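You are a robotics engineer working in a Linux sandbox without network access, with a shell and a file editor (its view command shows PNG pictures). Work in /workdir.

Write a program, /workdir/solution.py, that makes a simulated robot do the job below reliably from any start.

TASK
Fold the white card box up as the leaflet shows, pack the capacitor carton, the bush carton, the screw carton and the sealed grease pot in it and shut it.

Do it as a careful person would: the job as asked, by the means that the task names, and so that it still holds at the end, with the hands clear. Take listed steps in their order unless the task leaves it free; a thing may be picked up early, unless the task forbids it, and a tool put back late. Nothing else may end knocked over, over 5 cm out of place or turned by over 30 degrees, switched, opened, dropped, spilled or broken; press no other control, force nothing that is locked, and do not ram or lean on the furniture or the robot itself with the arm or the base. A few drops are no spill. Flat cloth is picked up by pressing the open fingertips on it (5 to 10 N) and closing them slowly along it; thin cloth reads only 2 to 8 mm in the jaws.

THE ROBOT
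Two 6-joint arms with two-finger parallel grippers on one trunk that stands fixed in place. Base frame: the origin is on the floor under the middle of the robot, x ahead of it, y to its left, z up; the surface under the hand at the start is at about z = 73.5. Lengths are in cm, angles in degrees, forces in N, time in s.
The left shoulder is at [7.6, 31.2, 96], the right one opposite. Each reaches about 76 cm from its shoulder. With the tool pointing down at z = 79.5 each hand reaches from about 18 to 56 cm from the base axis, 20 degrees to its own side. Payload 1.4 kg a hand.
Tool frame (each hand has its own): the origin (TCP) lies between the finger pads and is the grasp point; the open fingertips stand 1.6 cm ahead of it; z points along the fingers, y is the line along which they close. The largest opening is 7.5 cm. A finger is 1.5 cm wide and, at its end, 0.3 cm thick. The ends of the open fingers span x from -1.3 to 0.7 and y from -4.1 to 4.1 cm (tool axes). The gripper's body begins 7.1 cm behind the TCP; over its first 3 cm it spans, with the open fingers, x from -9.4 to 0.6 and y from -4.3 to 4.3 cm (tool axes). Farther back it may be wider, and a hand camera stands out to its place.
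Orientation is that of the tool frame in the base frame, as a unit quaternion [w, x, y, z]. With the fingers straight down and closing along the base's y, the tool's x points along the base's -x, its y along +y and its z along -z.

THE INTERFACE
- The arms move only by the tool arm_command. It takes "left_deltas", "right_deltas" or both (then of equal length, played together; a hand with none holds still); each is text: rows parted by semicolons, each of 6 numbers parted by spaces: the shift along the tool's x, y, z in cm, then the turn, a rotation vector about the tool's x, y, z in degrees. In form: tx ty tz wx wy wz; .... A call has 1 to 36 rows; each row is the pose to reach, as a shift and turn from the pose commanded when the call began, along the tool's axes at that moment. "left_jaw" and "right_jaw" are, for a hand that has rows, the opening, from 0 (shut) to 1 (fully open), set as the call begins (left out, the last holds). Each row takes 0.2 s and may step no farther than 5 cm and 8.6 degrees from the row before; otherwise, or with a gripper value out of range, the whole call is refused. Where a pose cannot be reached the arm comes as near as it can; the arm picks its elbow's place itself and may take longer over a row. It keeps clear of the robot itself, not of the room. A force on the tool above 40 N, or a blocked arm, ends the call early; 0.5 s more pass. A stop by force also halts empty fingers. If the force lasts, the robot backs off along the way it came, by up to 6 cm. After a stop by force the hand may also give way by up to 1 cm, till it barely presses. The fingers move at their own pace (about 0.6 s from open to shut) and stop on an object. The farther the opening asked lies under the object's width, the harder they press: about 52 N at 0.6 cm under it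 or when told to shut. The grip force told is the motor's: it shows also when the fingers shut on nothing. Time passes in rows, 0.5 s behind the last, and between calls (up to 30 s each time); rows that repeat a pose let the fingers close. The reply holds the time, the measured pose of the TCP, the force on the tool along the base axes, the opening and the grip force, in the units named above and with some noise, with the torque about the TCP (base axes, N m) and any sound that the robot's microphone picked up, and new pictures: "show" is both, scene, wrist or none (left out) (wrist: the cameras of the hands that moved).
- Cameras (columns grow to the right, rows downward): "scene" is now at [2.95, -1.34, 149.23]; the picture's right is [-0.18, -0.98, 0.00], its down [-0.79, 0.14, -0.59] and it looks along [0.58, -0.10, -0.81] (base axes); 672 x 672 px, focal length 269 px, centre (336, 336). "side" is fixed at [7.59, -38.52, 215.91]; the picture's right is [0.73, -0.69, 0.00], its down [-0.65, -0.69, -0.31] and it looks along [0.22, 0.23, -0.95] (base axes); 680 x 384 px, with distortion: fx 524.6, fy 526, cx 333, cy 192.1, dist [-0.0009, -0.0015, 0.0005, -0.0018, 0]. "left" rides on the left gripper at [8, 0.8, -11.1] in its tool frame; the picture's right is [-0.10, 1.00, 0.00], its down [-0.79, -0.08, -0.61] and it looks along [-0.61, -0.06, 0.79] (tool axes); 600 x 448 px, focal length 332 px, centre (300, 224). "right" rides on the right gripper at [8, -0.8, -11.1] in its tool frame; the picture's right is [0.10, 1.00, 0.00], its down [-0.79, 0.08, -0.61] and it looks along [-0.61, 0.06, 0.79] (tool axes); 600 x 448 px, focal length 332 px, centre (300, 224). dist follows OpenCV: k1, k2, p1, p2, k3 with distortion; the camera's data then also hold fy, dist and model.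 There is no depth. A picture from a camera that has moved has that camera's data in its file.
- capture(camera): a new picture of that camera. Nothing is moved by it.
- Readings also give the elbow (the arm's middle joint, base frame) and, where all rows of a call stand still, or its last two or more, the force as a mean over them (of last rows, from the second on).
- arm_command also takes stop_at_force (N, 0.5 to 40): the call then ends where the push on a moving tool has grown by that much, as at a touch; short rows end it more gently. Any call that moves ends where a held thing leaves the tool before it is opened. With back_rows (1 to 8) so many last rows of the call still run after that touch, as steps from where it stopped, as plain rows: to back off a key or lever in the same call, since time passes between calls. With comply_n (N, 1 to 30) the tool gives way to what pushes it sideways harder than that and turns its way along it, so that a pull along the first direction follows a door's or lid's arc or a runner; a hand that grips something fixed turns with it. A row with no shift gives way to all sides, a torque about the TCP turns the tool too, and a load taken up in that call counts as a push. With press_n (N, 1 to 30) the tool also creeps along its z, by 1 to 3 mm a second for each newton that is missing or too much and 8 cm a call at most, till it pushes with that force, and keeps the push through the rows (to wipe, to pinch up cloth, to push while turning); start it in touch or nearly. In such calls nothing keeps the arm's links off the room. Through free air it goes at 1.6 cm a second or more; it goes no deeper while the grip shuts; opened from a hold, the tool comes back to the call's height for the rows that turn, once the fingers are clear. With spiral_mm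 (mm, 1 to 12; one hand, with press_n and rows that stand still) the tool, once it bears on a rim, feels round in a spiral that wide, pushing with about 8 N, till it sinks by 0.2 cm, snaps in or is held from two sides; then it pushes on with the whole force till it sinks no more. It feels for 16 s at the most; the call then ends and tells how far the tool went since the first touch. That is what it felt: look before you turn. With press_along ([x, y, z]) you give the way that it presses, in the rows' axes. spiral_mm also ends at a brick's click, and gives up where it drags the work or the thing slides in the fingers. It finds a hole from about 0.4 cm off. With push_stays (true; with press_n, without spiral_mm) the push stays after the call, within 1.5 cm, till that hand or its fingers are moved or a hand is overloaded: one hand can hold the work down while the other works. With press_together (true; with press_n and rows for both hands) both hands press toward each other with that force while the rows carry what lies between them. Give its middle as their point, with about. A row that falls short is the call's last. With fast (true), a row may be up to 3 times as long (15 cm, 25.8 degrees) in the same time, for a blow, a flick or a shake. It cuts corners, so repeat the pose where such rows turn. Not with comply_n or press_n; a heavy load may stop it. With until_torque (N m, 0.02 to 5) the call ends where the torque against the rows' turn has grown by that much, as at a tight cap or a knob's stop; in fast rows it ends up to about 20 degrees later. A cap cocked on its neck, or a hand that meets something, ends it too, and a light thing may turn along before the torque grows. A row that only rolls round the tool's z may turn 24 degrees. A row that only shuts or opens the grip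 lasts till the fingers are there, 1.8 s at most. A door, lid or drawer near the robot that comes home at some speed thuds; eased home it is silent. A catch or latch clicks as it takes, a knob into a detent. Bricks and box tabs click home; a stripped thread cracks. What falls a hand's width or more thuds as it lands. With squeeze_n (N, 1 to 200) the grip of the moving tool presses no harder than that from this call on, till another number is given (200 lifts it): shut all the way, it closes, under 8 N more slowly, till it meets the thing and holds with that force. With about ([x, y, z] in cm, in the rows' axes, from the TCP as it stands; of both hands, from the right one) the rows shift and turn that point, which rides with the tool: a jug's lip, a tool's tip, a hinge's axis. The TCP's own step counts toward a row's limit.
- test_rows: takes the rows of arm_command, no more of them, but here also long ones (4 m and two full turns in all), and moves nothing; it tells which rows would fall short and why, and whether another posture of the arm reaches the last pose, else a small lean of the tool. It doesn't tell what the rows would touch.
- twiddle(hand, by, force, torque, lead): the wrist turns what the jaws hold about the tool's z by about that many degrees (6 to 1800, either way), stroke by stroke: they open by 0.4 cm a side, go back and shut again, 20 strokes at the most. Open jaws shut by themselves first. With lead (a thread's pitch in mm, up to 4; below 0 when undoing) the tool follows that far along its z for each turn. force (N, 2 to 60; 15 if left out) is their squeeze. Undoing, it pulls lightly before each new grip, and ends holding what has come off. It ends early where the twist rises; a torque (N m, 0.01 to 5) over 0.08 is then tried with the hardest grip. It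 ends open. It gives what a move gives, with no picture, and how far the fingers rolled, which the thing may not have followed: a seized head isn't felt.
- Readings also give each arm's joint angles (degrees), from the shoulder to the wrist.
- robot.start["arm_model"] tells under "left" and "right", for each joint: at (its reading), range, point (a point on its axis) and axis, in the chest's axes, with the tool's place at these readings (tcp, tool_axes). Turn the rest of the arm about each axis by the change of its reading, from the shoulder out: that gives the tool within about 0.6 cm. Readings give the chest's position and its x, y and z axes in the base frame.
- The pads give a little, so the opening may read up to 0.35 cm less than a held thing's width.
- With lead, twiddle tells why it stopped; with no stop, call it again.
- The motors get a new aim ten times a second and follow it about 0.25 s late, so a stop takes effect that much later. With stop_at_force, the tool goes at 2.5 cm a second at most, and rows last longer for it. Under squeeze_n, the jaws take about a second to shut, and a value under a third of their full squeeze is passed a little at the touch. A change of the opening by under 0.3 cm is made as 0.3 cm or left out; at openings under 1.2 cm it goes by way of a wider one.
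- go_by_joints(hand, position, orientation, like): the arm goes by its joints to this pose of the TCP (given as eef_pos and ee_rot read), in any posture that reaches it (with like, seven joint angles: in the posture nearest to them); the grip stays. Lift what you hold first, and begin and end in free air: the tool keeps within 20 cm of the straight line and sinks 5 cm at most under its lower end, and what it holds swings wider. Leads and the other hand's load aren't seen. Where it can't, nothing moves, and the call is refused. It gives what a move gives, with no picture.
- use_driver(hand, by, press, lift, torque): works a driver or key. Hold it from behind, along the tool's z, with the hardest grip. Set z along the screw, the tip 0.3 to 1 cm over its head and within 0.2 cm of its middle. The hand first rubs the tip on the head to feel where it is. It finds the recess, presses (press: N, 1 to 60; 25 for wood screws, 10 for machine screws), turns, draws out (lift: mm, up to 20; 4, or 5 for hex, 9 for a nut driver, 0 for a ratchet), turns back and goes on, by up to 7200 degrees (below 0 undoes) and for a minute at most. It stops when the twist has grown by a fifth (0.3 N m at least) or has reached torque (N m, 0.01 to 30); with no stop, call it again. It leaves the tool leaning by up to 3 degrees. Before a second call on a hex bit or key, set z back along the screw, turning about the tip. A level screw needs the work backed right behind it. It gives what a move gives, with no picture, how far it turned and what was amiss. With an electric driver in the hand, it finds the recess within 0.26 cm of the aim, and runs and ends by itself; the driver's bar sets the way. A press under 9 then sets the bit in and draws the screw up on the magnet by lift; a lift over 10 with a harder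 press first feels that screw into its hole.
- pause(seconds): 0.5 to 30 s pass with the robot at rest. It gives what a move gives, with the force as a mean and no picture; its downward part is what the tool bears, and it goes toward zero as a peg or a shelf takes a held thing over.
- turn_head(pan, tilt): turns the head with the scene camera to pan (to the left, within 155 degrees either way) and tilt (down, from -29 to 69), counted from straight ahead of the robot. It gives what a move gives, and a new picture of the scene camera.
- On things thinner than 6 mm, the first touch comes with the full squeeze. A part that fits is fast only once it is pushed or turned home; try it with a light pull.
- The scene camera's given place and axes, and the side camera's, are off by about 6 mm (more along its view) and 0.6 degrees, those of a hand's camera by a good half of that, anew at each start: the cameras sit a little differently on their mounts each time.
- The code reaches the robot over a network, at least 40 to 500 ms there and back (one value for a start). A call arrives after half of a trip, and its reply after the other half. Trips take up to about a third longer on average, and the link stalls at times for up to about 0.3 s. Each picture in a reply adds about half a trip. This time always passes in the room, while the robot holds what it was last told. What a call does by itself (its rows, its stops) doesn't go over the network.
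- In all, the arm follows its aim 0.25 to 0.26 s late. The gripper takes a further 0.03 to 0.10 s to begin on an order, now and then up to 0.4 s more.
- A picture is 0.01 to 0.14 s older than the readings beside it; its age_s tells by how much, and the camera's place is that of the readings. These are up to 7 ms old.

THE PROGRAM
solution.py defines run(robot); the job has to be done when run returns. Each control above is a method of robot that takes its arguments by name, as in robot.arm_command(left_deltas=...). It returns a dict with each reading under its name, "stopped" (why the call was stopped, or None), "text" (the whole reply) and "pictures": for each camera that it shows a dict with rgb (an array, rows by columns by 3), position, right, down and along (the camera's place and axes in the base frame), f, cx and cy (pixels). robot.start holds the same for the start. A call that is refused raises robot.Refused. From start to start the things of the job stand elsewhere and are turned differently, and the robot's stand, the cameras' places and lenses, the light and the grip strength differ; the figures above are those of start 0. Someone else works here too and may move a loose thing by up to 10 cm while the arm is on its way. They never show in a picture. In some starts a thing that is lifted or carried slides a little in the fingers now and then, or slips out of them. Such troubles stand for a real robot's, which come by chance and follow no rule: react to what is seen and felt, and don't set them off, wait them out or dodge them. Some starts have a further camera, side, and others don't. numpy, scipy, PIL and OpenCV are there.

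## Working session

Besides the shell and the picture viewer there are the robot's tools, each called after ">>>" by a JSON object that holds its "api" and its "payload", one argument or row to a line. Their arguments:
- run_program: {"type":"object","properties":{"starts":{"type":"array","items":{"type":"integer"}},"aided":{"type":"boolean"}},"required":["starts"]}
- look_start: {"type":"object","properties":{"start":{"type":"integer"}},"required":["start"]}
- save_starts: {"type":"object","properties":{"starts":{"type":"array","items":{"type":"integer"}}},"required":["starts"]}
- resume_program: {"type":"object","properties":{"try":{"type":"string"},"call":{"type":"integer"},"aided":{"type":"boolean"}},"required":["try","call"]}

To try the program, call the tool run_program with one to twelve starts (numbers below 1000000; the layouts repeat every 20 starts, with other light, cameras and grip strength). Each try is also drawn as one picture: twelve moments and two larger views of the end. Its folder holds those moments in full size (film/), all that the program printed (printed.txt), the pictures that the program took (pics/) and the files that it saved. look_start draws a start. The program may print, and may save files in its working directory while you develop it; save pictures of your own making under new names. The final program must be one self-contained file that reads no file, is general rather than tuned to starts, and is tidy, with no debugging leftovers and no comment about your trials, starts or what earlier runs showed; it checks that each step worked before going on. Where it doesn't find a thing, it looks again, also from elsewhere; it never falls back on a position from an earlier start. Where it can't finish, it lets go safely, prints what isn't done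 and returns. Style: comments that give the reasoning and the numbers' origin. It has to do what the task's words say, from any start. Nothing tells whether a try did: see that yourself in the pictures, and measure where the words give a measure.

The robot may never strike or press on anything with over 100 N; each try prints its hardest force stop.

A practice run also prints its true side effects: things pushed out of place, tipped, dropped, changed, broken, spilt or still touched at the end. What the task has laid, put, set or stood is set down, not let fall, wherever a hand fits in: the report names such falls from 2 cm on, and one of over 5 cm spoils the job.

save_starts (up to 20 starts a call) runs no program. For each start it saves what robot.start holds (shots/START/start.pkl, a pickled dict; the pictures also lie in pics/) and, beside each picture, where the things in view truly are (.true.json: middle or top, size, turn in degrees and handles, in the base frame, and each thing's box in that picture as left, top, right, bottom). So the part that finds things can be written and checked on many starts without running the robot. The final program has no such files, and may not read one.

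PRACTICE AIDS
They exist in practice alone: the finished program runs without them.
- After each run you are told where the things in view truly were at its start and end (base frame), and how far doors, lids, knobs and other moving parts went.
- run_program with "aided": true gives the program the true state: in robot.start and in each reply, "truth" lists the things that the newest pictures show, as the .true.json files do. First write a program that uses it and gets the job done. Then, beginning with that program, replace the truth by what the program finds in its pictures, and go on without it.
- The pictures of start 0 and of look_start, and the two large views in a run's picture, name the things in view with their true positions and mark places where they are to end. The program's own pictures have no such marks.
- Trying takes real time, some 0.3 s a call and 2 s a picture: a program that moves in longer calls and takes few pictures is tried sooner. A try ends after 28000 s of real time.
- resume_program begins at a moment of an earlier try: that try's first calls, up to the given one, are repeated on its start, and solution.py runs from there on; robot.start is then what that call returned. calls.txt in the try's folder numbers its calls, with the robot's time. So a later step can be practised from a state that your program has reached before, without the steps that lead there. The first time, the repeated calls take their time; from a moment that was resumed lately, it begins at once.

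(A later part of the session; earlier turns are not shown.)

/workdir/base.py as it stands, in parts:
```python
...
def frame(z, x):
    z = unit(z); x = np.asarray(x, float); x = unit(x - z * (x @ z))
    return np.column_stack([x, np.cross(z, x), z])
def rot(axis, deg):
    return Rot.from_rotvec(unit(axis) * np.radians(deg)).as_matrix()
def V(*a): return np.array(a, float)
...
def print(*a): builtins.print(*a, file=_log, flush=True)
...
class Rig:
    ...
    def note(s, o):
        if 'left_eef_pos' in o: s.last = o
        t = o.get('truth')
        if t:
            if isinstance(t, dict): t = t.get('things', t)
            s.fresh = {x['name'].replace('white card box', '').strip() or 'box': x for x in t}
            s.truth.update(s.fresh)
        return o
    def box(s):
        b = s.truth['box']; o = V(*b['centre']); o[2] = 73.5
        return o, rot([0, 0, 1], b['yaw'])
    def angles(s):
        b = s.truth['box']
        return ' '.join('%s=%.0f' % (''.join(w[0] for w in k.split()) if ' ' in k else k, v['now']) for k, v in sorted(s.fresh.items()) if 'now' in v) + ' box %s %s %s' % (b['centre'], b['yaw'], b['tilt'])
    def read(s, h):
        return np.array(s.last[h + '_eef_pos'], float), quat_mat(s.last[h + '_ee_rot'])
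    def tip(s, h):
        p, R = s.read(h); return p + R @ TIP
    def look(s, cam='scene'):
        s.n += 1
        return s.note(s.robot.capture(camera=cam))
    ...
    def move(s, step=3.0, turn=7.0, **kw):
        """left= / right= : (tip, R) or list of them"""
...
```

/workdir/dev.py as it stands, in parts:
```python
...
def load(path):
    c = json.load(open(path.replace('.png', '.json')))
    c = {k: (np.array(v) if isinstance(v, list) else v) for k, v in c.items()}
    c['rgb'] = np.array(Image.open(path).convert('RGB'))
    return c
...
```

```bash
cd /workdir; ls; cat base.py; cat kin.py; cat mk.sh log.sh last.sh
```

```text
__pycache__
base.py
dev.py
exp
kin.py
last.sh
lib.py
log.sh
mk.sh
model.py
pics
runs
shots
solution.py
start0
tmp
vis.py
import numpy as np, cv2, time
from scipy.spatial.transform import Rotation as Rot
np.set_printoptions(precision=2, suppress=True, linewidth=200)
def quat_mat(q):
    return Rot.from_quat([q[1], q[2], q[3], q[0]]).as_matrix()
def mat_quat(R):
    x, y, z, w = Rot.from_matrix(R).as_quat(); return [w, x, y, z]
def unit(v):
    v = np.asarray(v, float); return v / np.linalg.norm(v)
def frame(z, x):
    z = unit(z); x = np.asarray(x, float); x = unit(x - z * (x @ z))
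    return np.column_stack([x, np.cross(z, x), z])
def rot(axis, deg):
    return Rot.from_rotvec(unit(axis) * np.radians(deg)).as_matrix()
def V(*a): return np.array(a, float)
def angle(A, B): return np.degrees(Rot.from_matrix(A.T @ B).magnitude())
TIP = V(-0.3, 0, 1.6)
import pickle, builtins
_log = open('log.txt', 'w')
def print(*a): builtins.print(*a, file=_log, flush=True)
DATA = []
class Rig:
    def __init__(s, robot):
        s.robot = robot; s.last = robot.start; s.truth = {}
        s.cmd = {h: s.read(h) for h in ('left', 'right')}
        s.note(robot.start); s.n = 0
    def note(s, o):
        if 'left_eef_pos' in o: s.last = o
        t = o.get('truth')
        if t:
            if isinstance(t, dict): t = t.get('things', t)
            s.fresh = {x['name'].replace('white card box', '').strip() or 'box': x for x in t}
            s.truth.update(s.fresh)
        return o
    def box(s):
        b = s.truth['box']; o = V(*b['centre']); o[2] = 73.5
        return o, rot([0, 0, 1], b['yaw'])
    def angles(s):
        b = s.truth['box']
        return ' '.join('%s=%.0f' % (''.join(w[0] for w in k.split()) if ' ' in k else k, v['now']) for k, v in sorted(s.fresh.items()) if 'now' in v) + ' box %s %s %s' % (b['centre'], b['yaw'], b['tilt'])
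    def read(s, h):
        return np.array(s.last[h + '_eef_pos'], float), quat_mat(s.last[h + '_ee_rot'])
    def tip(s, h):
        p, R = s.read(h); return p + R @ TIP
    def look(s, cam='scene'):
        s.n += 1
        return s.note(s.robot.capture(camera=cam))
    def path(s, h, way, step, turn):
        p0, R0 = s.cmd[h]; out = []
        for p, R in way:
            n = max(1, int(np.ceil(np.linalg.norm(p - p0) / step)), int(np.ceil(angle(R0, R) / turn)))
            w = Rot.from_matrix(R0.T @ R).as_rotvec()
            out += [(p0 + (p - p0) * (i + 1) / n, R0 @ Rot.from_rotvec(w * (i + 1) / n).as_matrix()) for i in range(n)]
            p0, R0 = p, R
        return out
    def move(s, step=3.0, turn=7.0, **kw):
        """left= / right= : (tip, R) or list of them"""
        P = {}
        for h in ('left', 'right'):
            if h in kw:
                w = kw.pop(h); w = w if isinstance(w, list) else [w]
                P[h] = s.path(h, [(p - R @ TIP, R) for p, R in w], step, turn)
        n = max(len(v) for v in P.values())
        for h in P: P[h] += [P[h][-1]] * (n - len(P[h]))
        for a in range(0, n, 36):
            args = dict(kw)
            if a + 36 < n: args.pop('show', None)
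            for h in P:
                p0, R0 = s.cmd[h]; rows = P[h][a:a + 36]
                args[h + '_deltas'] = '; '.join(' '.join('%.3f' % v for v in np.r_[R0.T @ (p - p0), np.degrees(Rot.from_matrix(R0.T @ R).as_rotvec())]) for p, R in rows)
                s.cmd[h] = rows[-1]
            o = s.note(s.robot.arm_command(**args)); s.n += 1
            DATA.append((s.n, dict(s.cmd), {k: v for k, v in o.items() if k not in ('pictures', 'arm_model')})); pickle.dump(DATA, open('data.pkl', 'wb'))
            extra = [l for l in o['text'].split('\n') if not any(l.startswith(k) for k in ('stops so far', 'clock', 'left_', 'right_', 'chest', 'head', 'left joints', 'right joints'))]
            if 'stop_at_force' not in kw and not o['stopped']: extra = [l for l in extra if 'mean' not in l]
            if extra or o['stopped']: print('   !', s.n, o['stopped'], extra)
            if o['stopped'] or 'press_n' in kw or any('reach' in l for l in extra):
                for h in P: s.cmd[h] = s.read(h)
                break
        return o
    def say(s, h, tag=''):
        o, B = s.box(); p, R = s.cmd[h]
        print(s.n, tag, h[0], 'tip', B.T @ (s.tip(h) - o), 'cmd', B.T @ (p + R @ TIP - o), 'F', B.T @ V(*s.last[h + '_ft_force']), 'dR %.1f' % angle(R, s.read(h)[1]), 'open', s.last[h + '_opening'])
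LIM = np.array([[-148, 173], [-88, 118], [2, 175], [-88, 88], [2, 178], [-118, 118]], float)
def ik(h, p, R):
    """joint angles (no dummy) and chain points; None if out of reach"""
    sg = 1 if h == 'right' else -1
    base = V(6, -30 * sg, 96)
    Wp = p - R @ V(4.4, 0, 16.65)
    d = Wp - base; az = np.arctan2(d[1], d[0])
    e = V(np.cos(az), np.sin(az), 0); n = V(-e[1], e[0], 0); up = V(0, 0, 1)
    z = R[:, 2]; d4 = unit(z - n * (z @ n))
    J4 = Wp - 7.4 * d4; S = base + 2 * e
    a, b = (J4 - S) @ e, (J4 - S)[2]; D = np.hypot(a, b)
    c = (D * D - 26.4 ** 2 - 25.23 ** 2) / (2 * 26.4 * 25.23)
    if abs(c) > 1: return None
    bend = np.arccos(c)
    q2 = np.arctan2(a, b) - np.arctan2(25.23 * np.sin(bend), 26.4 + 25.23 * np.cos(bend))
    q3 = np.degrees(bend) + 13.77
    t4 = np.degrees(np.arctan2(d4 @ e, d4[2]))
    q4 = (t4 - np.degrees(q2) - q3 + 180) % 360 - 180
    q5 = 90 - sg * np.degrees(np.arcsin(np.clip(z @ n, -1, 1)))
    x0 = np.cross(n, d4)
    q6 = sg * np.degrees(np.arctan2(np.cross(x0, R[:, 0]) @ z, x0 @ R[:, 0]))
    E = S + 26.4 * (e * np.sin(q2) + up * np.cos(q2))
    return V(sg * np.degrees(az), np.degrees(q2), q3, q4, q5, q6), (S, E, J4, Wp)
def margin(h, p, R):
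    s = ik(h, p, R)
    if s is None: return -99
    q = s[0]; lim = LIM.copy(); lim[2, 0] = 20
    return float(np.min(np.minimum(q - lim[:, 0], lim[:, 1] - q)))
def jac(h, p, R):
    """joint axes (columns: linear part at the TCP in m, angular part), for the readings' signs"""
    sg = 1 if h == 'right' else -1
    q, (S, E, J4, Wp) = ik(h, p, R)
    az = np.radians(q[0] * sg); n = V(-np.sin(az), np.cos(az), 0)
    d4 = unit(Wp - J4); a5 = np.cross(n, d4)
    axes = [V(0, 0, sg), n, n, n, sg * a5, sg * R[:, 2]]
    pts = [V(6, -30 * sg, 96), S, E, J4, Wp, Wp]
    return q, np.array([np.r_[np.cross(a, (p - c) / 100), a] for a, c in zip(axes, pts)]).T
#!/bin/bash
cd /workdir; cat base.py kin.py "$@" > solution.py; python3 -m py_compile solution.py
#!/bin/bash
D=$(/workdir/last.sh $1); sed -E 's/ [a-z]+=-?0\b//g' $D/log.txt | cut -c1-${W:-190}
#!/bin/bash
ls -d /workdir/runs/* | sort | tail -${1:-1} | head -1
```

```bash
cd /workdir; cat model.py; cat vis.py; cat dev.py; ls exp tmp; cat exp/e6.py
```

```text
TABLE = 73.5
T = 0.28
def mirrored(half):
    return half + [(-x, y) for x, y in half[::-1]]
def build_panels():
    P = {}
    def add(name, parent, pivot, axis, outline):
        pts = np.array(outline, float)
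        if np.sum(pts[:, 0] * np.roll(pts[:, 1], -1) - pts[:, 1] * np.roll(pts[:, 0], -1)) < 0:
            pts = pts[::-1]
        P[name] = dict(parent=parent, pivot=V(*pivot, T / 2), axis=V(*axis, 0), outline=pts)
    add('floor', None, (0, 0), (1, 0), mirrored([(9.15, -8.65), (9.15, 8.65)]))
    add('front', 'floor', (0, -8.65), (-1, 0), mirrored([(9.15, -13.97), (9.15, -8.65)]))
    add('top', 'front', (0, -13.97), (-1, 0), mirrored([(8.8, -14.64), (8.8, -13.97)]))
    add('inner', 'top', (0, -14.64), (-1, 0), mirrored([(3.3, -19.83), (3.5, -20.13), (6.5, -20.13), (6.7, -19.83), (8.8, -19.83), (8.8, -14.64)]))
    add('back', 'floor', (0, 8.65), (1, 0), mirrored([(9.15, 8.65), (9.15, 13.9)]))
    add('lid', 'back', (0, 13.9), (1, 0), mirrored([(8.75, 13.9), (8.75, 30.35)]))
    add('flap', 'lid', (0, 30.35), (1, 0), mirrored([(8.25, 30.35), (7.1, 34.8)]))
    for s, n in ((1, 'near'), (-1, 'far')):
        m = lambda pts: [(s * x, y) for x, y in pts]
        add(n, 'floor', (9.15 * s, 0), (0, -s), m([(9.15, -8.33), (14.5, -8.33), (14.5, 8.33), (9.15, 8.33)]))
        for e, k in ((-1, ' front'), (1, ' back')):
            add(n + k, n, (11.9 * s, 8.33 * e), (e, 0), m([(x, y * e) for x, y in [(9.45, 8.33), (14.3, 8.33), (14.3, 12.35), (13.3, 14.35), (9.45, 14.35)]]))
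        add(n + ' wing', 'lid', (8.75 * s, 22), (0, -s), m([(8.75, 14.6), (9.5, 14.6), (11.2, 16.0), (12.25, 17.6), (13.25, 19.4), (13.25, 27.9), (8.75, 29.7)]))
    return P
PANELS = build_panels()
def panel_poses(angles):
    out = {}
    for n, p in PANELS.items():
        if p['parent'] is None:
            out[n] = (np.eye(3), np.zeros(3)); continue
        R0, t0 = out[p['parent']]; R = rot(p['axis'], angles.get(n, 0.0))
        out[n] = (R0 @ R, t0 + R0 @ (p['pivot'] - R @ p['pivot']))
    return out
from scipy.optimize import least_squares
NAMES = list(PANELS)
def _raster():
    img = np.full((600, 320), -1, np.int16)
    for i, n in enumerate(NAMES):
        cv2.fillPoly(img, [np.round((PANELS[n]['outline'] + (16, 22)) * 160).astype(np.int32)], i, shift=4)
    return img
RASTER = _raster()
def panel_at(xy):
    ij = np.round((xy + (16, 22)) * 10).astype(int)
    return RASTER[np.clip(ij[..., 1], 0, 599), np.clip(ij[..., 0], 0, 319)]
def _samples():
    rows = []
    for i, n in enumerate(NAMES):
        o = PANELS[n]['outline']
        for a, b in zip(o, np.roll(o, -1, 0)):
            L = np.linalg.norm(b - a); d = (b - a) / L
            rows += [(i, *(a + d * t), *d) for t in np.arange(0.3, L - 0.25, 0.35)]
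    rows = np.array(rows)
    return rows[:, 0].astype(int), rows[:, 1:3], rows[:, 3:5]
EDGE_PANEL, EDGE_XY, EDGE_DIR = _samples()
def stacked(angles):
    P = panel_poses(angles)
    return np.array([P[n][0] for n in NAMES]), np.array([P[n][1] for n in NAMES])
def cast(eye, dirs, Rs, ts):
    """first panel along each ray (box frame) and its distance"""
    e = np.einsum('pji,pj->pi', Rs, eye - ts); d = np.einsum('pji,nj->pni', Rs, dirs)
    face = np.where(e[:, 2] > T / 2, T, 0.0)
    t = (face - e[:, 2])[:, None] / np.where(abs(d[..., 2]) < 1e-6, 1e-6, d[..., 2])
    hit = (t > 0) & (panel_at(np.clip(e[:, None, :2] + t[..., None] * d[..., :2], -99, 99)) == np.arange(len(Rs))[:, None])
    t = np.where(hit, t, np.inf)
    return np.where(hit.any(0), t.argmin(0), -1), t.min(0)
FINGER = np.array([(0.5, 0, 1.8), (0.5, .3, 1.8), (-1, 0, 1.8), (-1, .3, 1.8), (.3, 2.9, -6.3), (.3, 0, -7), (-6, 0, -7), (-6, 2.9, -7)])
class Eye:
    """one picture with its camera's pose; pivot is the point about which the pose error turns"""
    def __init__(s, pic, pos, axes, pivot, mask=None):
        s.pic, s.pos, s.axes, s.pivot = pic, pos, axes, pivot
        s.f, s.c = pic['f'], V(pic['cx'] - .5, pic['cy'] - .5)
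        im = cv2.GaussianBlur(pic['rgb'].astype('f'), (0, 0), .7) + 4
        s.warm = np.log(im[..., 0] / im[..., 2]); s.blue = im[..., 2].copy()
        if mask is not None: s.blue[mask > 0] = np.nan
    def pixels(s, Q):
        return Q[..., :2] / np.maximum(Q[..., 2:], .5) * s.f + s.c
def edge_points(eye, box, angles, x, hinges, sel=slice(None), side=None):
    """edge samples in the camera's axes for the offsets x"""
    ang = dict(angles)
    for n, d in zip(hinges, x[9:]): ang[n] = ang.get(n, 0) + d
    Rs, ts = stacked(ang)
    B = rot([0, 0, 1], box[2] + x[2]); o = V(box[0] + x[0], box[1] + x[1], TABLE)
    E = Rot.from_rotvec(np.radians(x[6:9])).as_matrix()
    pos = B.T @ (eye.pivot + E @ (eye.pos - eye.pivot) + x[3:6] - o); axes = B.T @ E @ eye.axes
    k = EDGE_PANEL[sel]
    if side is None: side = np.where(np.einsum('pj,pj->p', Rs[:, :, 2], pos - ts) > T / 2, T, 0.0)[k]
    P = np.einsum('nij,nj->ni', Rs[k], np.c_[EDGE_XY[sel], side]) + ts[k]
    return (P - pos) @ axes, side, pos, axes, Rs, ts
def measure(eye, box, angles, x, hinges, reach):
    Q, side, pos, axes, Rs, ts = edge_points(eye, box, angles, x, hinges)
    k = EDGE_PANEL; u = eye.pixels(Q)
    along = np.einsum('nij,nj->ni', Rs[k][:, :, :2], EDGE_DIR) @ axes
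    out = np.einsum('nij,nj->ni', Rs[k][:, :, :2], EDGE_DIR[:, ::-1] * (1, -1)) @ axes
    t = eye.pixels(Q + .05 * along) - u; t /= np.linalg.norm(t, axis=1)[:, None] + 1e-9
    n = t[:, ::-1] * (1, -1); n *= np.sign(((eye.pixels(Q + .05 * out) - u) * n).sum(1))[:, None]
    h, w = eye.blue.shape
    def hits(d):
        return cast(pos, np.c_[(u + d * n - eye.c) / eye.f, np.ones(len(u))] @ axes.T, Rs, ts)
    wide = np.maximum(3, .5 * eye.f / np.maximum(Q[:, 2:], 1))
    seen = (Q[:, 2] > 3) & (u > 2).all(1) & (u < (w - 3, h - 3)).all(1) & (hits(-2)[0] == k) & (hits(2.5)[0] < 0) & (hits(wide)[0] < 0)
    sel = np.flatnonzero(seen)
    if len(sel) == 0: return sel, side[sel], u[sel], n[sel], 0
    u, n = u[sel], n[sel]
    d = np.arange(-reach - 4, reach + 4.1, .5); G = (u[:, None] + n[:, None] * d[:, None]).astype('f')
    L, C = (cv2.remap(I, G[..., 0], G[..., 1], cv2.INTER_LINEAR, borderValue=np.nan) for I in (eye.blue, eye.warm))
    drop = np.nan_to_num(L[:, 7:-9] - L[:, 9:-7])
    ok = (C[:, 16:] - C[:, :-16] > .15) & (C[:, :-16] < .35) & (L[:, :-16] > 50) & (L[:, :-16] > 1.2 * L[:, 16:])
    j = np.where(ok, drop, 0)[:, 1:-1].argmax(1) + 1; r = np.arange(len(j))
    a, b, c = drop[r, j - 1], drop[r, j], drop[r, j + 1]
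    good = ok[r, j] & (b > 5) & (b >= a) & (b >= c)
    at = d[8:-8][j] + .25 * (a - c) / np.minimum(a - 2 * b + c, -1e-6)
    return sel[good], side[sel[good]], (u + n * at[:, None])[good], n[good], int(np.isfinite(L[:, len(d) // 2]).sum())
def fit(eye, box, angles, sigma, hinges=(), reaches=(40, 28, 18, 10, 5, 3)):
    x = np.zeros(len(sigma))
    for reach in reaches:
        sel, side, tgt, n, total = measure(eye, box, angles, x, hinges, reach)
        if len(sel) < 10: return x, 0, total
        scale = max(.6, reach / 6)
        def res(y):
            e = ((eye.pixels(edge_points(eye, box, angles, y * sigma, hinges, sel, side)[0]) - tgt) * n).sum(1) / scale
            return np.r_[np.sign(e) * np.sqrt(np.log1p(e * e)) * .7, y]
        sol = least_squares(res, x / sigma, max_nfev=8, x_scale='jac'); x = sol.x * sigma
    return x, int((abs(sol.fun[:len(sel)]) < .8).sum()), total
def find_tip(pic, guess):
    """the topmost point of a dark finger against white card"""
    u0, v0 = np.round(guess).astype(int)
    g = cv2.resize(pic['rgb'][v0 - 22:v0 + 22, u0 - 22:u0 + 22].mean(2).astype('f'), None, fx=4, fy=4, interpolation=cv2.INTER_CUBIC)
    dark, light = np.percentile(g[-24:], 8), np.percentile(g, 80)
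    if light < dark + 30: return None
    n, lab, st, _ = cv2.connectedComponentsWithStats((g < (dark + light) / 2).astype(np.uint8))
    best = [i for i in range(1, n) if st[i, 1] > 4 and st[i, 1] + st[i, 3] == len(g) and st[i, 4] > 600]
    if len(best) != 1: return None
    m = lab == best[0]; top = np.argmax(m.sum(1) >= 8); cols = np.flatnonzero(m[top + 5])
    if len(cols) > 40: return None
    return V(u0 - 22 + (cols.mean() + .5) / 4 - .5, v0 - 22 + top / 4 - .5)
import json, glob, numpy as np, cv2
from PIL import Image
def load(path):
    c = json.load(open(path.replace('.png', '.json')))
    c = {k: (np.array(v) if isinstance(v, list) else v) for k, v in c.items()}
    c['rgb'] = np.array(Image.open(path).convert('RGB'))
    return c
def ray(c, u, v):
    return c['along'] + c['right'] * (u - c['cx']) / c['f'] + c['down'] * (v - c['cy']) / c['f']
def onz(c, u, v, z):
    d = ray(c, u, v); return c['position'] + d * (z - c['position'][2]) / d[2]
def sheet(paths, out, cols=3, crop=None, scale=1, rot=False):
    ims = [Image.open(p).convert('RGB') if isinstance(p, str) else Image.fromarray(p) for p in paths]
    if crop: ims = [i.crop(crop) for i in ims]
    if rot: ims = [i.rotate(180) for i in ims]
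    if scale != 1: ims = [i.resize((int(i.width * scale), int(i.height * scale)), Image.LANCZOS) for i in ims]
    w = max(i.width for i in ims); h = max(i.height for i in ims)
    W = Image.new('RGB', (w * cols, h * ((len(ims) + cols - 1) // cols)))
    for k, i in enumerate(ims): W.paste(i, ((k % cols) * w, (k // cols) * h))
    W.save(out)
def top(c, s=4, X=(0, 90), Y=(-65, 45), z=73.6):
    ys, xs = np.meshgrid(np.arange(Y[1], Y[0], -1 / s), np.arange(X[1], X[0], -1 / s))
    P = np.stack([xs, ys, xs * 0 + z], -1) - c['position']
    d = P @ c['along']; u = P @ c['right'] / d * c['f'] + c['cx']; v = P @ c['down'] / d * c['f'] + c['cy']
    return cv2.remap(c['rgb'], u.astype('f'), v.astype('f'), cv2.INTER_CUBIC)
def truth(i):
    T = {}
    for f in glob.glob(f'shots/{i}/pics/*.true.json'):
        for t in json.load(open(f))['things']: T[t['name']] = t
    return T
exp:
e1.py
e2.py
e3.py
e4.py
e5.py
e6.py

tmp:
a.png
all0.png
all1.png
ba.py
fit.py
geo.py
summ.py
tips.py
v1.py
v2.py
def run(robot):
    r = Rig(robot); o, B = r.box(); X, Y, Z = B.T
    W = lambda *a: o + B @ V(*a)
    RR = frame(-Z - 0.1 * Y, Y); RL = frame(-Z + 0.3 * Y, -Y)
    r.move(left=(V(28, 35, 95), frame(-Z, V(-1, 0, 0))))
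    for j in (1, .6, .3, 0):
        r.move(right=[(W(0, -8, 14), RR)] * 5, right_jaw=j, show='wrist')
    for p, R in (((0, -16, 12), RR), ((8, -12, 6), RR), ((-7, -12, 6), RR), ((0, 5, 12), RR), ((-8, 4, 5), RR), ((9, 4, 5), RR), ((0, 18, 12), RR), ((-8, 20, 6), RR), ((8, 22, 6), RR),
                 ((-8, 20, 14), frame(-Z, X)), ((-8, 0, 14), frame(-Z, X)), ((-6, -12, 14), frame(-Z, X))):
        r.move(right=(W(*p), R), show='wrist')
    # fingers seen by the other hand
    r.move(right=(V(40, -6, 82), frame(-Z, V(-1, 0, 0))), right_jaw=0)
    for j in (1, .6, .3, 0):
        r.move(left=[(V(35, 30, 85), frame(-Z, V(-1, 0, 0)))] * 5, left_jaw=j, show='wrist')
    r.move(left=(V(40, 4, 80), frame(-Z + 1.0 * Y, -Y)), show='wrist')
    r.move(right=(V(40, -6, 82), frame(-Z, V(0, -1, 0))), right_jaw=1); r.look('left')
    r.move(left=(V(30, 30, 95), frame(-Z, V(-1, 0, 0))), right=(V(35, -20, 90), frame(-Z, V(-1, 0, 0))))
    t = robot.test_rows(right_deltas='25 10 0 0 0 0'); print(t)
    t = robot.test_rows(right_deltas='0 45 0 0 0 0'); print(t)
    t = robot.test_rows(right_deltas='0 5 0 0 0 0; 0 5 3 0 0 0', left_deltas='0 -20 0 0 0 0; 0 -40 0 0 0 0'); print(t)
```

View /workdir/start0/pics/000_scene.png

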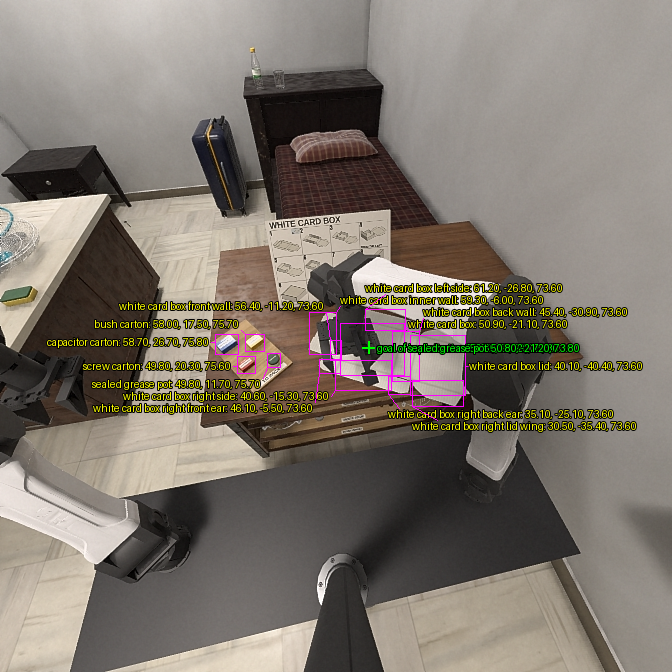

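```bash
cd /workdir; ls runs runs/011_start8 runs/008*; cat exp/e3.py; cat exp/e4.py; python3 -c "
import json;t=json.load(open('shots/8/pics/000_scene.true.json'))
for x in t['things'][:8]: print(x)"
```

```text
runs:
002_start7
003_start7
004_start17
005_start7
006_start7
007_start7
008_start7
009_start7
010_start7
011_start8

runs/008_start7:
calls.txt
data.pkl
film
film.png
log.txt
pics
printed.txt
solution.py

runs/011_start8:
calls.txt
data.pkl
film
film.png
log.txt
pics
printed.txt
solution.py
def run(robot):
    r = Rig(robot); o, B = r.box(); X, Y, Z = B.T
    W = lambda *a: o + B @ V(*a)
    RR = rot(Y, 0) @ frame(-Z - 0.25 * Y, Y)
    r.move(right=(W(0, 3, 15), RR), right_jaw=0)
    r.move(right=(W(0, 3, 3), RR), show='wrist')
    r.move(right=(W(0, 3, 0.6), RR), step=.5)
    for z in (.3, 0, -.3, -.6):
        r.move(right=(W(0, 3, z), RR), step=.3); r.say('right')
    r.look('right')
    for d in ((1,0),(2,0),(1,0),(0,0),(-1,0),(-2,0),(0,0),(0,1),(0,2),(0,0),(0,-1),(0,-2),(0,0)):
        r.move(right=(W(d[0], 3+d[1], -.6), RR), step=.3); r.say('right'); print(r.angles())
        if max(map(abs,d))==2: r.look('right')
    for p, R in (((16,3,6),RR),((10,-10,12),RR),((0,0,20),RR),((0,20,15),RR),((-5,5,10),rot(Z,60)@RR),((-5,5,10),rot(Z,-60)@RR),((5,0,10),rot(Y,30)@RR),((5,0,10),rot(Y,-20)@RR),((5,0,10),rot(X,-30)@RR)):
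        r.move(right=(W(*p), R), show='wrist'); r.say('right')
def run(robot):
    r = Rig(robot); o, B = r.box(); X, Y, Z = B.T
    W = lambda *a: o + B @ V(*a)
    RL = frame(-Z + 0.45 * Y - 0.1 * X, -Y + .5 * X)
    RR = frame(-Z - X * np.tan(np.radians(17)) - 0.2 * Y, Y)
    off = RR[:, 1] * 3.75; off = off if off @ X < 0 else -off
    f = lambda *a: (W(*a) + off, RR)
    def say(): print(r.n, 'finger', B.T @ (r.tip('right') - np.sign(off @ RR[:, 1]) * 3.75 * r.read('right')[1][:, 1] - o), 'F', B.T @ V(*r.last['right_ft_force']), r.angles())
    r.move(left=(W(-6, -15, 15), RL), right=f(15.2, 0, 15), left_jaw=0, right_jaw=1)
    r.move(left=(W(-6, -1, 2), RL), right=f(15.2, 0, 2), show='both')
    r.move(left=(W(-6, -1, -1.3), RL), right=f(15.2, 0, .6), step=.3); r.say('left'); say()
    z0 = 0.6
    for i in range(8):
        z0 -= 0.1
        r.move(right=f(15.2, 0, z0), step=.3); say()
        if r.last['right_ft_force'][2] > 5: break
    z0 += 0.15
    r.move(right=f(15.2, 0, z0), step=.3); say()
    r.look('right')
    for x in (14, 13, 12, 11):
        r.move(right=f(x, 0, z0), step=.3); say()
    r.look('right')
    for x, z in ((11, 0.7), (11, 1), (11, 1.5), (10.5, 2), (10, 3), (9.5, 4), (8.5, 4.5), (7, 4.5), (6, 4), (5, 3)):
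        r.move(right=f(x, 0, z), step=.3); say()
        if z in (1, 3, 4.5): r.look('right')
    r.move(right=f(5, 0, 12), show='both'); say()
    r.note(robot.pause(seconds=10)); say()
{'name': 'white card box', 'centre': [40.6, -18.4, 73.6], 'size': [18.3, 17.3, 0.3], 'yaw': -178.0, 'tilt': 0, 'foot_top_z': [73.5, 73.8], 'box': [359, 321, 438, 375]}
{'name': 'capacitor carton', 'centre': [55.3, 15.7, 75.8], 'size': [5.6, 4.0, 2.2], 'yaw': -123.0, 'tilt': 0, 'foot_top_z': [74.7, 76.9], 'box': [245, 278, 273, 302]}
{'name': 'white card box inside', 'top': [40.6, -18.6, 73.8], 'size': [15.6, 13.6], 'yaw': -178.0}
{'name': 'bush carton', 'centre': [46.4, 13.2, 75.7], 'size': [4.8, 3.4, 2.0], 'yaw': -123.0, 'tilt': 0, 'foot_top_z': [74.7, 76.7], 'box': [255, 308, 280, 330]}
{'name': 'screw carton', 'centre': [46.1, 21.8, 75.6], 'size': [4.4, 3.0, 1.8], 'yaw': -123.0, 'tilt': 0, 'foot_top_z': [74.7, 76.5], 'box': [222, 312, 245, 332]}
{'name': 'sealed grease pot', 'centre': [38.1, 18.7, 75.7], 'size': [4.0, 4.0, 2.1], 'yaw': -123.0, 'tilt': 0, 'foot_top_z': [74.7, 76.8], 'box': [234, 341, 252, 359]}
{'name': 'white card box right front ear', 'centre': [28.4, -7.6, 73.6], 'handles': [[28.8, -5.3, 73.6]], 'moves': 'turns', 'axis': [1.0, 0.03, 0.0], 'pivot': [28.5, -10.5, 73.6], 'now': -0.0, 'shut_open': [90.0, 0.0], 'box': [342, 376, 370, 397]}
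{'name': 'white card box right side', 'centre': [28.8, -18.9, 73.6], 'moves': 'turns', 'axis': [-0.03, 1.0, 0.0], 'pivot': [31.5, -18.8, 73.6], 'now': -0.0, 'shut_open': [90.0, 0.0], 'box': [367, 369, 442, 397]}
```

```bash
cd /workdir; ls runs/002_start7/pics pics tmp; cat runs/008_start7/solution.py | sed -n '/^def run/,$p'; ./log.sh 4 | head -50
```

```text
pics:

runs/002_start7/pics:
000_left.json
000_left.png
000_right.json
000_right.png
000_scene.json
000_scene.png
000_side.json
000_side.png
001_scene.json
001_scene.png
003_right.json
003_right.png
005_right.json
005_right.png
008_right.json
008_right.png
010_right.json
010_right.png
012_right.json
012_right.png

tmp:
a.png
all0.png
all1.png
ba.py
fit.py
geo.py
summ.py
tips.py
v1.py
v2.py
def run(robot):
    r = Rig(robot); o, B = r.box(); X, Y, Z = B.T
    W = lambda *a: o + B @ V(*a)
    RL = frame(-Z + 0.45 * Y - 0.1 * X, -Y + .5 * X)
    RR = frame(-Z - X * np.tan(np.radians(17)) - 0.2 * Y, Y)
    off = RR[:, 1] * 3.75; off = off if off @ X < 0 else -off
    f = lambda *a: (W(*a) + off, RR)
    def say(): print(r.n, 'finger', B.T @ (r.tip('right') - np.sign(off @ RR[:, 1]) * 3.75 * r.read('right')[1][:, 1] - o), 'F', B.T @ V(*r.last['right_ft_force']), r.angles())
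    r.move(left=(W(-6, -15, 15), RL), right=f(15.2, 0, 15), left_jaw=0, right_jaw=1)
    r.move(left=(W(-6, -1, 2), RL), right=f(15.2, 0, 2), show='both')
    r.move(left=(W(-6, -1, -1.3), RL), right=f(15.2, 0, .6), step=.3); r.say('left'); say()
    z0 = 0.6
    for i in range(8):
        z0 -= 0.1
        r.move(right=f(15.2, 0, z0), step=.3); say()
        if r.last['right_ft_force'][2] > 5: break
    z0 += 0.15
    r.move(right=f(15.2, 0, z0), step=.3); say()
    r.look('right')
    for x in (14, 13, 12, 11):
        r.move(right=f(x, 0, z0), step=.3); say()
    r.look('right')
    for x, z in ((11, 0.7), (11, 1), (11, 1.5), (10.5, 2), (10, 3), (9.5, 4), (8.5, 4.5), (7, 4.5), (6, 4), (5, 3)):
        r.move(right=f(x, 0, z), step=.3); say()
        if z in (1, 3, 4.5): r.look('right')
    r.move(right=f(5, 0, 12), show='both'); say()
    r.note(robot.pause(seconds=10)); say()
   ! 2 None ['left hand out of reach, approached as far as the arm can: row 7 (row 7: the arm is stretched; short by 1.1 cm and 0.0 degrees)']
3  l tip [-5.68 -1.45  0.21] cmd [-6.  -1.  -1.3] F [ 3.15 -5.37 23.5 ] dR 1.0 open 0.0
3 finger [15.11 -0.12  0.62] F [0.89 0.83 1.3 ] box [45.7, -11.3, 73.6] -168.0 0
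4 finger [15.09 -0.17  0.54] F [1.24 0.55 1.1 ] box [45.7, -11.3, 73.6] -168.0 0
5 finger [15.04 -0.2   0.4 ] F [3.2  1.57 3.4 ] box [45.7, -11.3, 73.6] -168.0 0
6 finger [15.05 -0.16  0.37] F [-0.43 -0.11  4.9 ] box [45.7, -11.3, 73.6] -168.0 0
7 finger [15.05 -0.12  0.34] F [-0.17 -0.78 10.  ] box [45.7, -11.3, 73.6] -168.0 0
8 finger [15.02 -0.1   0.39] F [3.46 0.39 3.2 ] box [45.7, -11.3, 73.6] -168.0 0
10 finger [14.94 -0.01  0.32] F [6.04 0.04 8.8 ] box [45.7, -11.4, 73.6] -168.0 0
11 finger [14.86  0.04  0.28] F [ 7.41 -0.25 11.6 ] box [45.7, -11.4, 73.6] -168.0 0
12 finger [14.78  0.09  0.23] F [ 8.47 -0.06 12.7 ] box [45.7, -11.4, 73.6] -168.0 0
13 finger [14.73  0.13  0.19] F [ 9.92 -1.9  16.9 ] box [45.8, -11.4, 73.6] -168.0 0
15 finger [13.87  0.28  0.3 ] F [5.7  0.83 2.2 ] box [46.1, -11.5, 73.6] -168.0 0
16 finger [13.61  0.35  0.42] F [ 7.    1.68 -0.2 ] rs=1 box [46.4, -11.6, 73.6] -168.0 0
18 finger [13.4   0.36  0.94] F [ 2.51 -0.23 -3.1 ] rs=6 box [46.6, -11.6, 73.6] -168.0 0
19 finger [10.7  -0.23  1.78] F [-0.84  0.38 -4.5 ] box [46.7, -11.7, 73.6] -168.0 0
20 finger [10.01 -0.27  2.88] F [ 0.08 -0.12 -2.3 ] box [46.7, -11.7, 73.6] -168.0 0
22 finger [ 9.42 -0.19  3.87] F [-0.5  -0.92 -2.5 ] box [46.7, -11.7, 73.6] -168.0 0
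23 finger [ 8.43 -0.31  4.57] F [3.2  0.14 0.1 ] box [46.7, -11.7, 73.6] -168.0 0
25 finger [ 7.04 -0.24  4.5 ] F [2.6  0.67 0.5 ] box [46.7, -11.7, 73.6] -168.0 0
   ! 27 None ['right hand out of reach, approached as far as the arm can: row 2 (row 2: the arm would meet the other arm; short by 0.6 cm and 0.0 degrees)']
27 finger [ 7.05 -0.25  4.43] F [3.01 0.69 0.6 ] box [46.7, -11.7, 73.6] -168.0 0
   ! 28 None ['right hand out of reach, approached as far as the arm can: row 2 (row 2: the arm would meet the other arm; short by 0.5 cm and 0.0 degrees)']
28 finger [ 7.05 -0.26  4.43] F [ 2.5  0.7 -0.4] box [46.7, -11.7, 73.6] -168.0 0
   ! 30 None ['right hand out of reach, approached as far as the arm can: row 2 (row 2: the arm would meet the other arm; short by 1.9 cm and 0.0 degrees)', 'the right forearm leant on somet
30 finger [7.07 0.1  7.31] F [-5.   -1.39 -1.1 ] box [46.7, -11.7, 73.6] -168.0 0
30 finger [6.86 0.07 7.36] F [ 0.76 -0.26 -1.6 ] box [46.7, -11.7, 73.6] -168.0 0
```

View /workdir/runs/002_start7/pics/008_right.png

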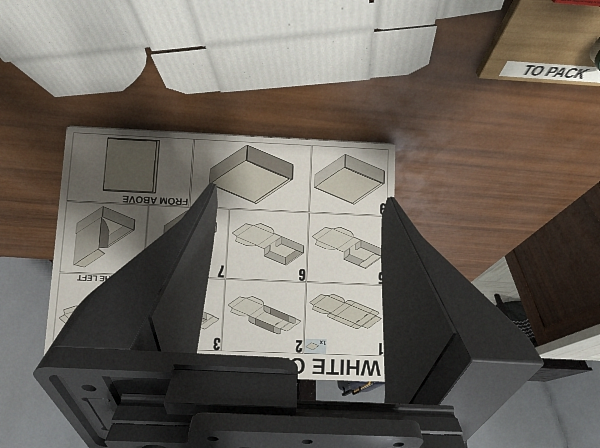

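```bash
cd /workdir; cat > exp/e7.py <<'EOF'
def run(robot):
    r = Rig(robot); o, B = r.box(); X, Y, Z = B.T
    W = lambda *a: o + B @ V(*a)
    h = 'right'
    R0 = frame(-Z - np.tan(np.radians(10)) * Y, Y)
    sg = np.sign(R0[:, 1] @ X)           # +y finger is the inner one if sg > 0
    def pose(px, pz, th, gap):
        R = rot(Y, th) @ R0
        return (W(px, 0, pz) - sg * R[:, 1] * gap / 2, R)
    def say(t=''):
        p, R = r.read(h); g = r.last[h + '_opening']
        print(r.n, t, 'in', B.T @ (r.tip(h) + sg * R[:, 1] * g / 2 - o), 'out', B.T @ (r.tip(h) - sg * R[:, 1] * g / 2 - o), 'F', B.T @ V(*r.last[h + '_ft_force']), 'T', B.T @ V(*r.last[h + '_wrist_torque']), g, r.last[h + '_gripper_force'], r.angles())
    r.move(right=pose(-7.6, 12, 0, 7.5), right_jaw=1)
    r.move(right=pose(-7.6, 1.5, 0, 7.5), show='wrist'); say()
    z = 0.9
    for i in range(12):
        z -= 0.2
        r.move(right=pose(-7.6, z, 0, 7.5), step=.3); say('down')
        if r.last['right_ft_force'][2] > 20: break
    r.look('right')
    r.move(right=[pose(-7.6, z, 0, 6.6)] * 6, right_jaw=0, squeeze_n=10, show='wrist'); say('shut')
    for th in (3, 6, 10, 15, 20, 30, 40):
        g = r.last[h + '_opening']
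        r.move(right=pose(-7.6, z, th, g), turn=2, show='wrist'); say(th)
    r.move(right=[pose(-7.6, z, 40, g)] * 5, right_jaw=1, show='wrist'); say('open')
    r.move(right=pose(-5.6, 8, 40, 7.5), show='wrist'); say('up')
    r.note(robot.pause(seconds=10)); r.look('right'); say('later')
EOF
./mk.sh exp/e7.py
```

```text
(no output)
```

>>> {"api": "run_program", "payload": {
  "starts": [8],
  "aided": true
}}

```text
start 8: the program ran to its end; ended at 39 s after 25 calls; force stops 0; side effects: none; picture: runs/012_start8/film.png
truly, at the start (base frame, cm): white card box middle [40.6, -18.4, 73.6], turned -178.0 degrees; capacitor carton middle [55.3, 15.7, 75.8], turned -123.0 degrees; white card box inside top [40.6, -18.6, 73.8], turned -178.0 degrees; bush carton middle [46.4, 13.2, 75.7], turned -123.0 degrees; screw carton middle [46.1, 21.8, 75.6], turned -123.0 degrees; sealed grease pot middle [38.1, 18.7, 75.7], turned -123.0 degrees; white card box right front ear middle [28.4, -7.6, 73.6], turned to -0.0 degrees (shut 90.0, open 0.0); white card box right side middle [28.8, -18.9, 73.6], turned to -0.0 degrees (shut 90.0, open 0.0); white card box front wall middle [40.2, -7.1, 73.6], turned to -0.0 degrees (shut 90.0, open 0.0); white card box wall top middle [40.1, -4.1, 73.6], turned to -0.0 degrees (shut 90.0, open 0.0); white card box inner wall middle [40.0, -1.2, 73.6], turned to -0.0 degrees (shut 90.0, open 0.0); white card box right back ear middle [29.2, -30.1, 73.6], turned to 0.0 degrees (shut 90.0, open 0.0); white card box back wall middle [41.0, -29.8, 73.6], turned to -0.0 degrees (shut 90.0, open 0.0); white card box left front ear middle [52.0, -6.8, 73.6], turned to -0.0 degrees (shut 90.0, open 0.0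); white card box left side middle [52.4, -18.0, 73.6], turned to 0.0 degrees (shut 90.0, open 0.0); white card box right lid wing middle [30.6, -41.3, 73.6], turned to 0.0 degrees (shut 90.0, open 0.0)
truly, at the end (base frame, cm): white card box middle [40.4, -18.5, 73.6], turned -177.0 degrees; capacitor carton middle [55.3, 15.7, 75.8], turned -123.0 degrees; white card box inside top [40.4, -18.7, 73.8], turned -177.0 degrees; bush carton middle [46.4, 13.2, 75.7], turned -123.0 degrees; screw carton middle [46.1, 21.8, 75.6], turned -123.0 degrees; sealed grease pot middle [38.1, 18.7, 75.7], turned -123.0 degrees; white card box left side middle [52.2, -18.0, 73.7], turned to 0.0 degrees (shut 90.0, open 0.0); white card box left back ear middle [52.7, -29.2, 73.7], turned to 0.0 degrees (shut 90.0, open 0.0); white card box left front ear middle [51.6, -6.7, 73.7], turned to 0.0 degrees (shut 90.0, open 0.0); white card box back wall middle [40.9, -29.8, 73.7], turned to 0.0 degrees (shut 90.0, open 0.0); white card box front wall middle [39.8, -7.2, 73.7], turned to 0.0 degrees (shut 90.0, open 0.0); white card box wall top middle [39.7, -4.2, 73.7], turned to 0.0 degrees (shut 90.0, open 0.0); white card box right side middle [28.6, -19.1, 73.7], turned to 0.0 degrees (shut 90.0, open 0.0); white card box inner wall middle [39.5, -1.3, 73.7], turned to -0.0 degrees (shut 90.0, open 0.0); white card box right back ear middle [29.1, -30.3, 73.7], turned to 0.0 degrees (shut 90.0, open 0.0); white card box left lid wing middle [52.2, -40.5, 73.7], turned to 0.0 degrees (shut 90.0, open 0.0)
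truly, parts that move: white card box right front ear turns from 90 (shut) to 0 (open) degrees: -0 at the start, -0 to -0 on the way, -0 at the end; white card box right side turns from 90 (shut) to 0 (open) degrees: -0 at the start, -0 to -0 on the way, 0 at the end; white card box front wall turns from 90 (shut) to 0 (open) degrees: -0 at the start, -0 to -0 on the way, 0 at the end; white card box wall top turns from 90 (shut) to 0 (open) degrees: -0 at the start, -0 to -0 on the way, 0 at the end; white card box inner wall turns from 90 (shut) to 0 (open) degrees: -0 at the start, -0 to -0 on the way, -0 at the end; white card box right back ear turns from 90 (shut) to 0 (open) degrees: 0 at the start, 0 to 0 on the way, 0 at the end; white card box back wall turns from 90 (shut) to 0 (open) degrees: -0 at the start, -0 to -0 on the way, 0 at the end; white card box left front ear turns from 90 (shut) to 0 (open) degrees: -0 at the start, -0 to -0 on the way, 0 at the end
```

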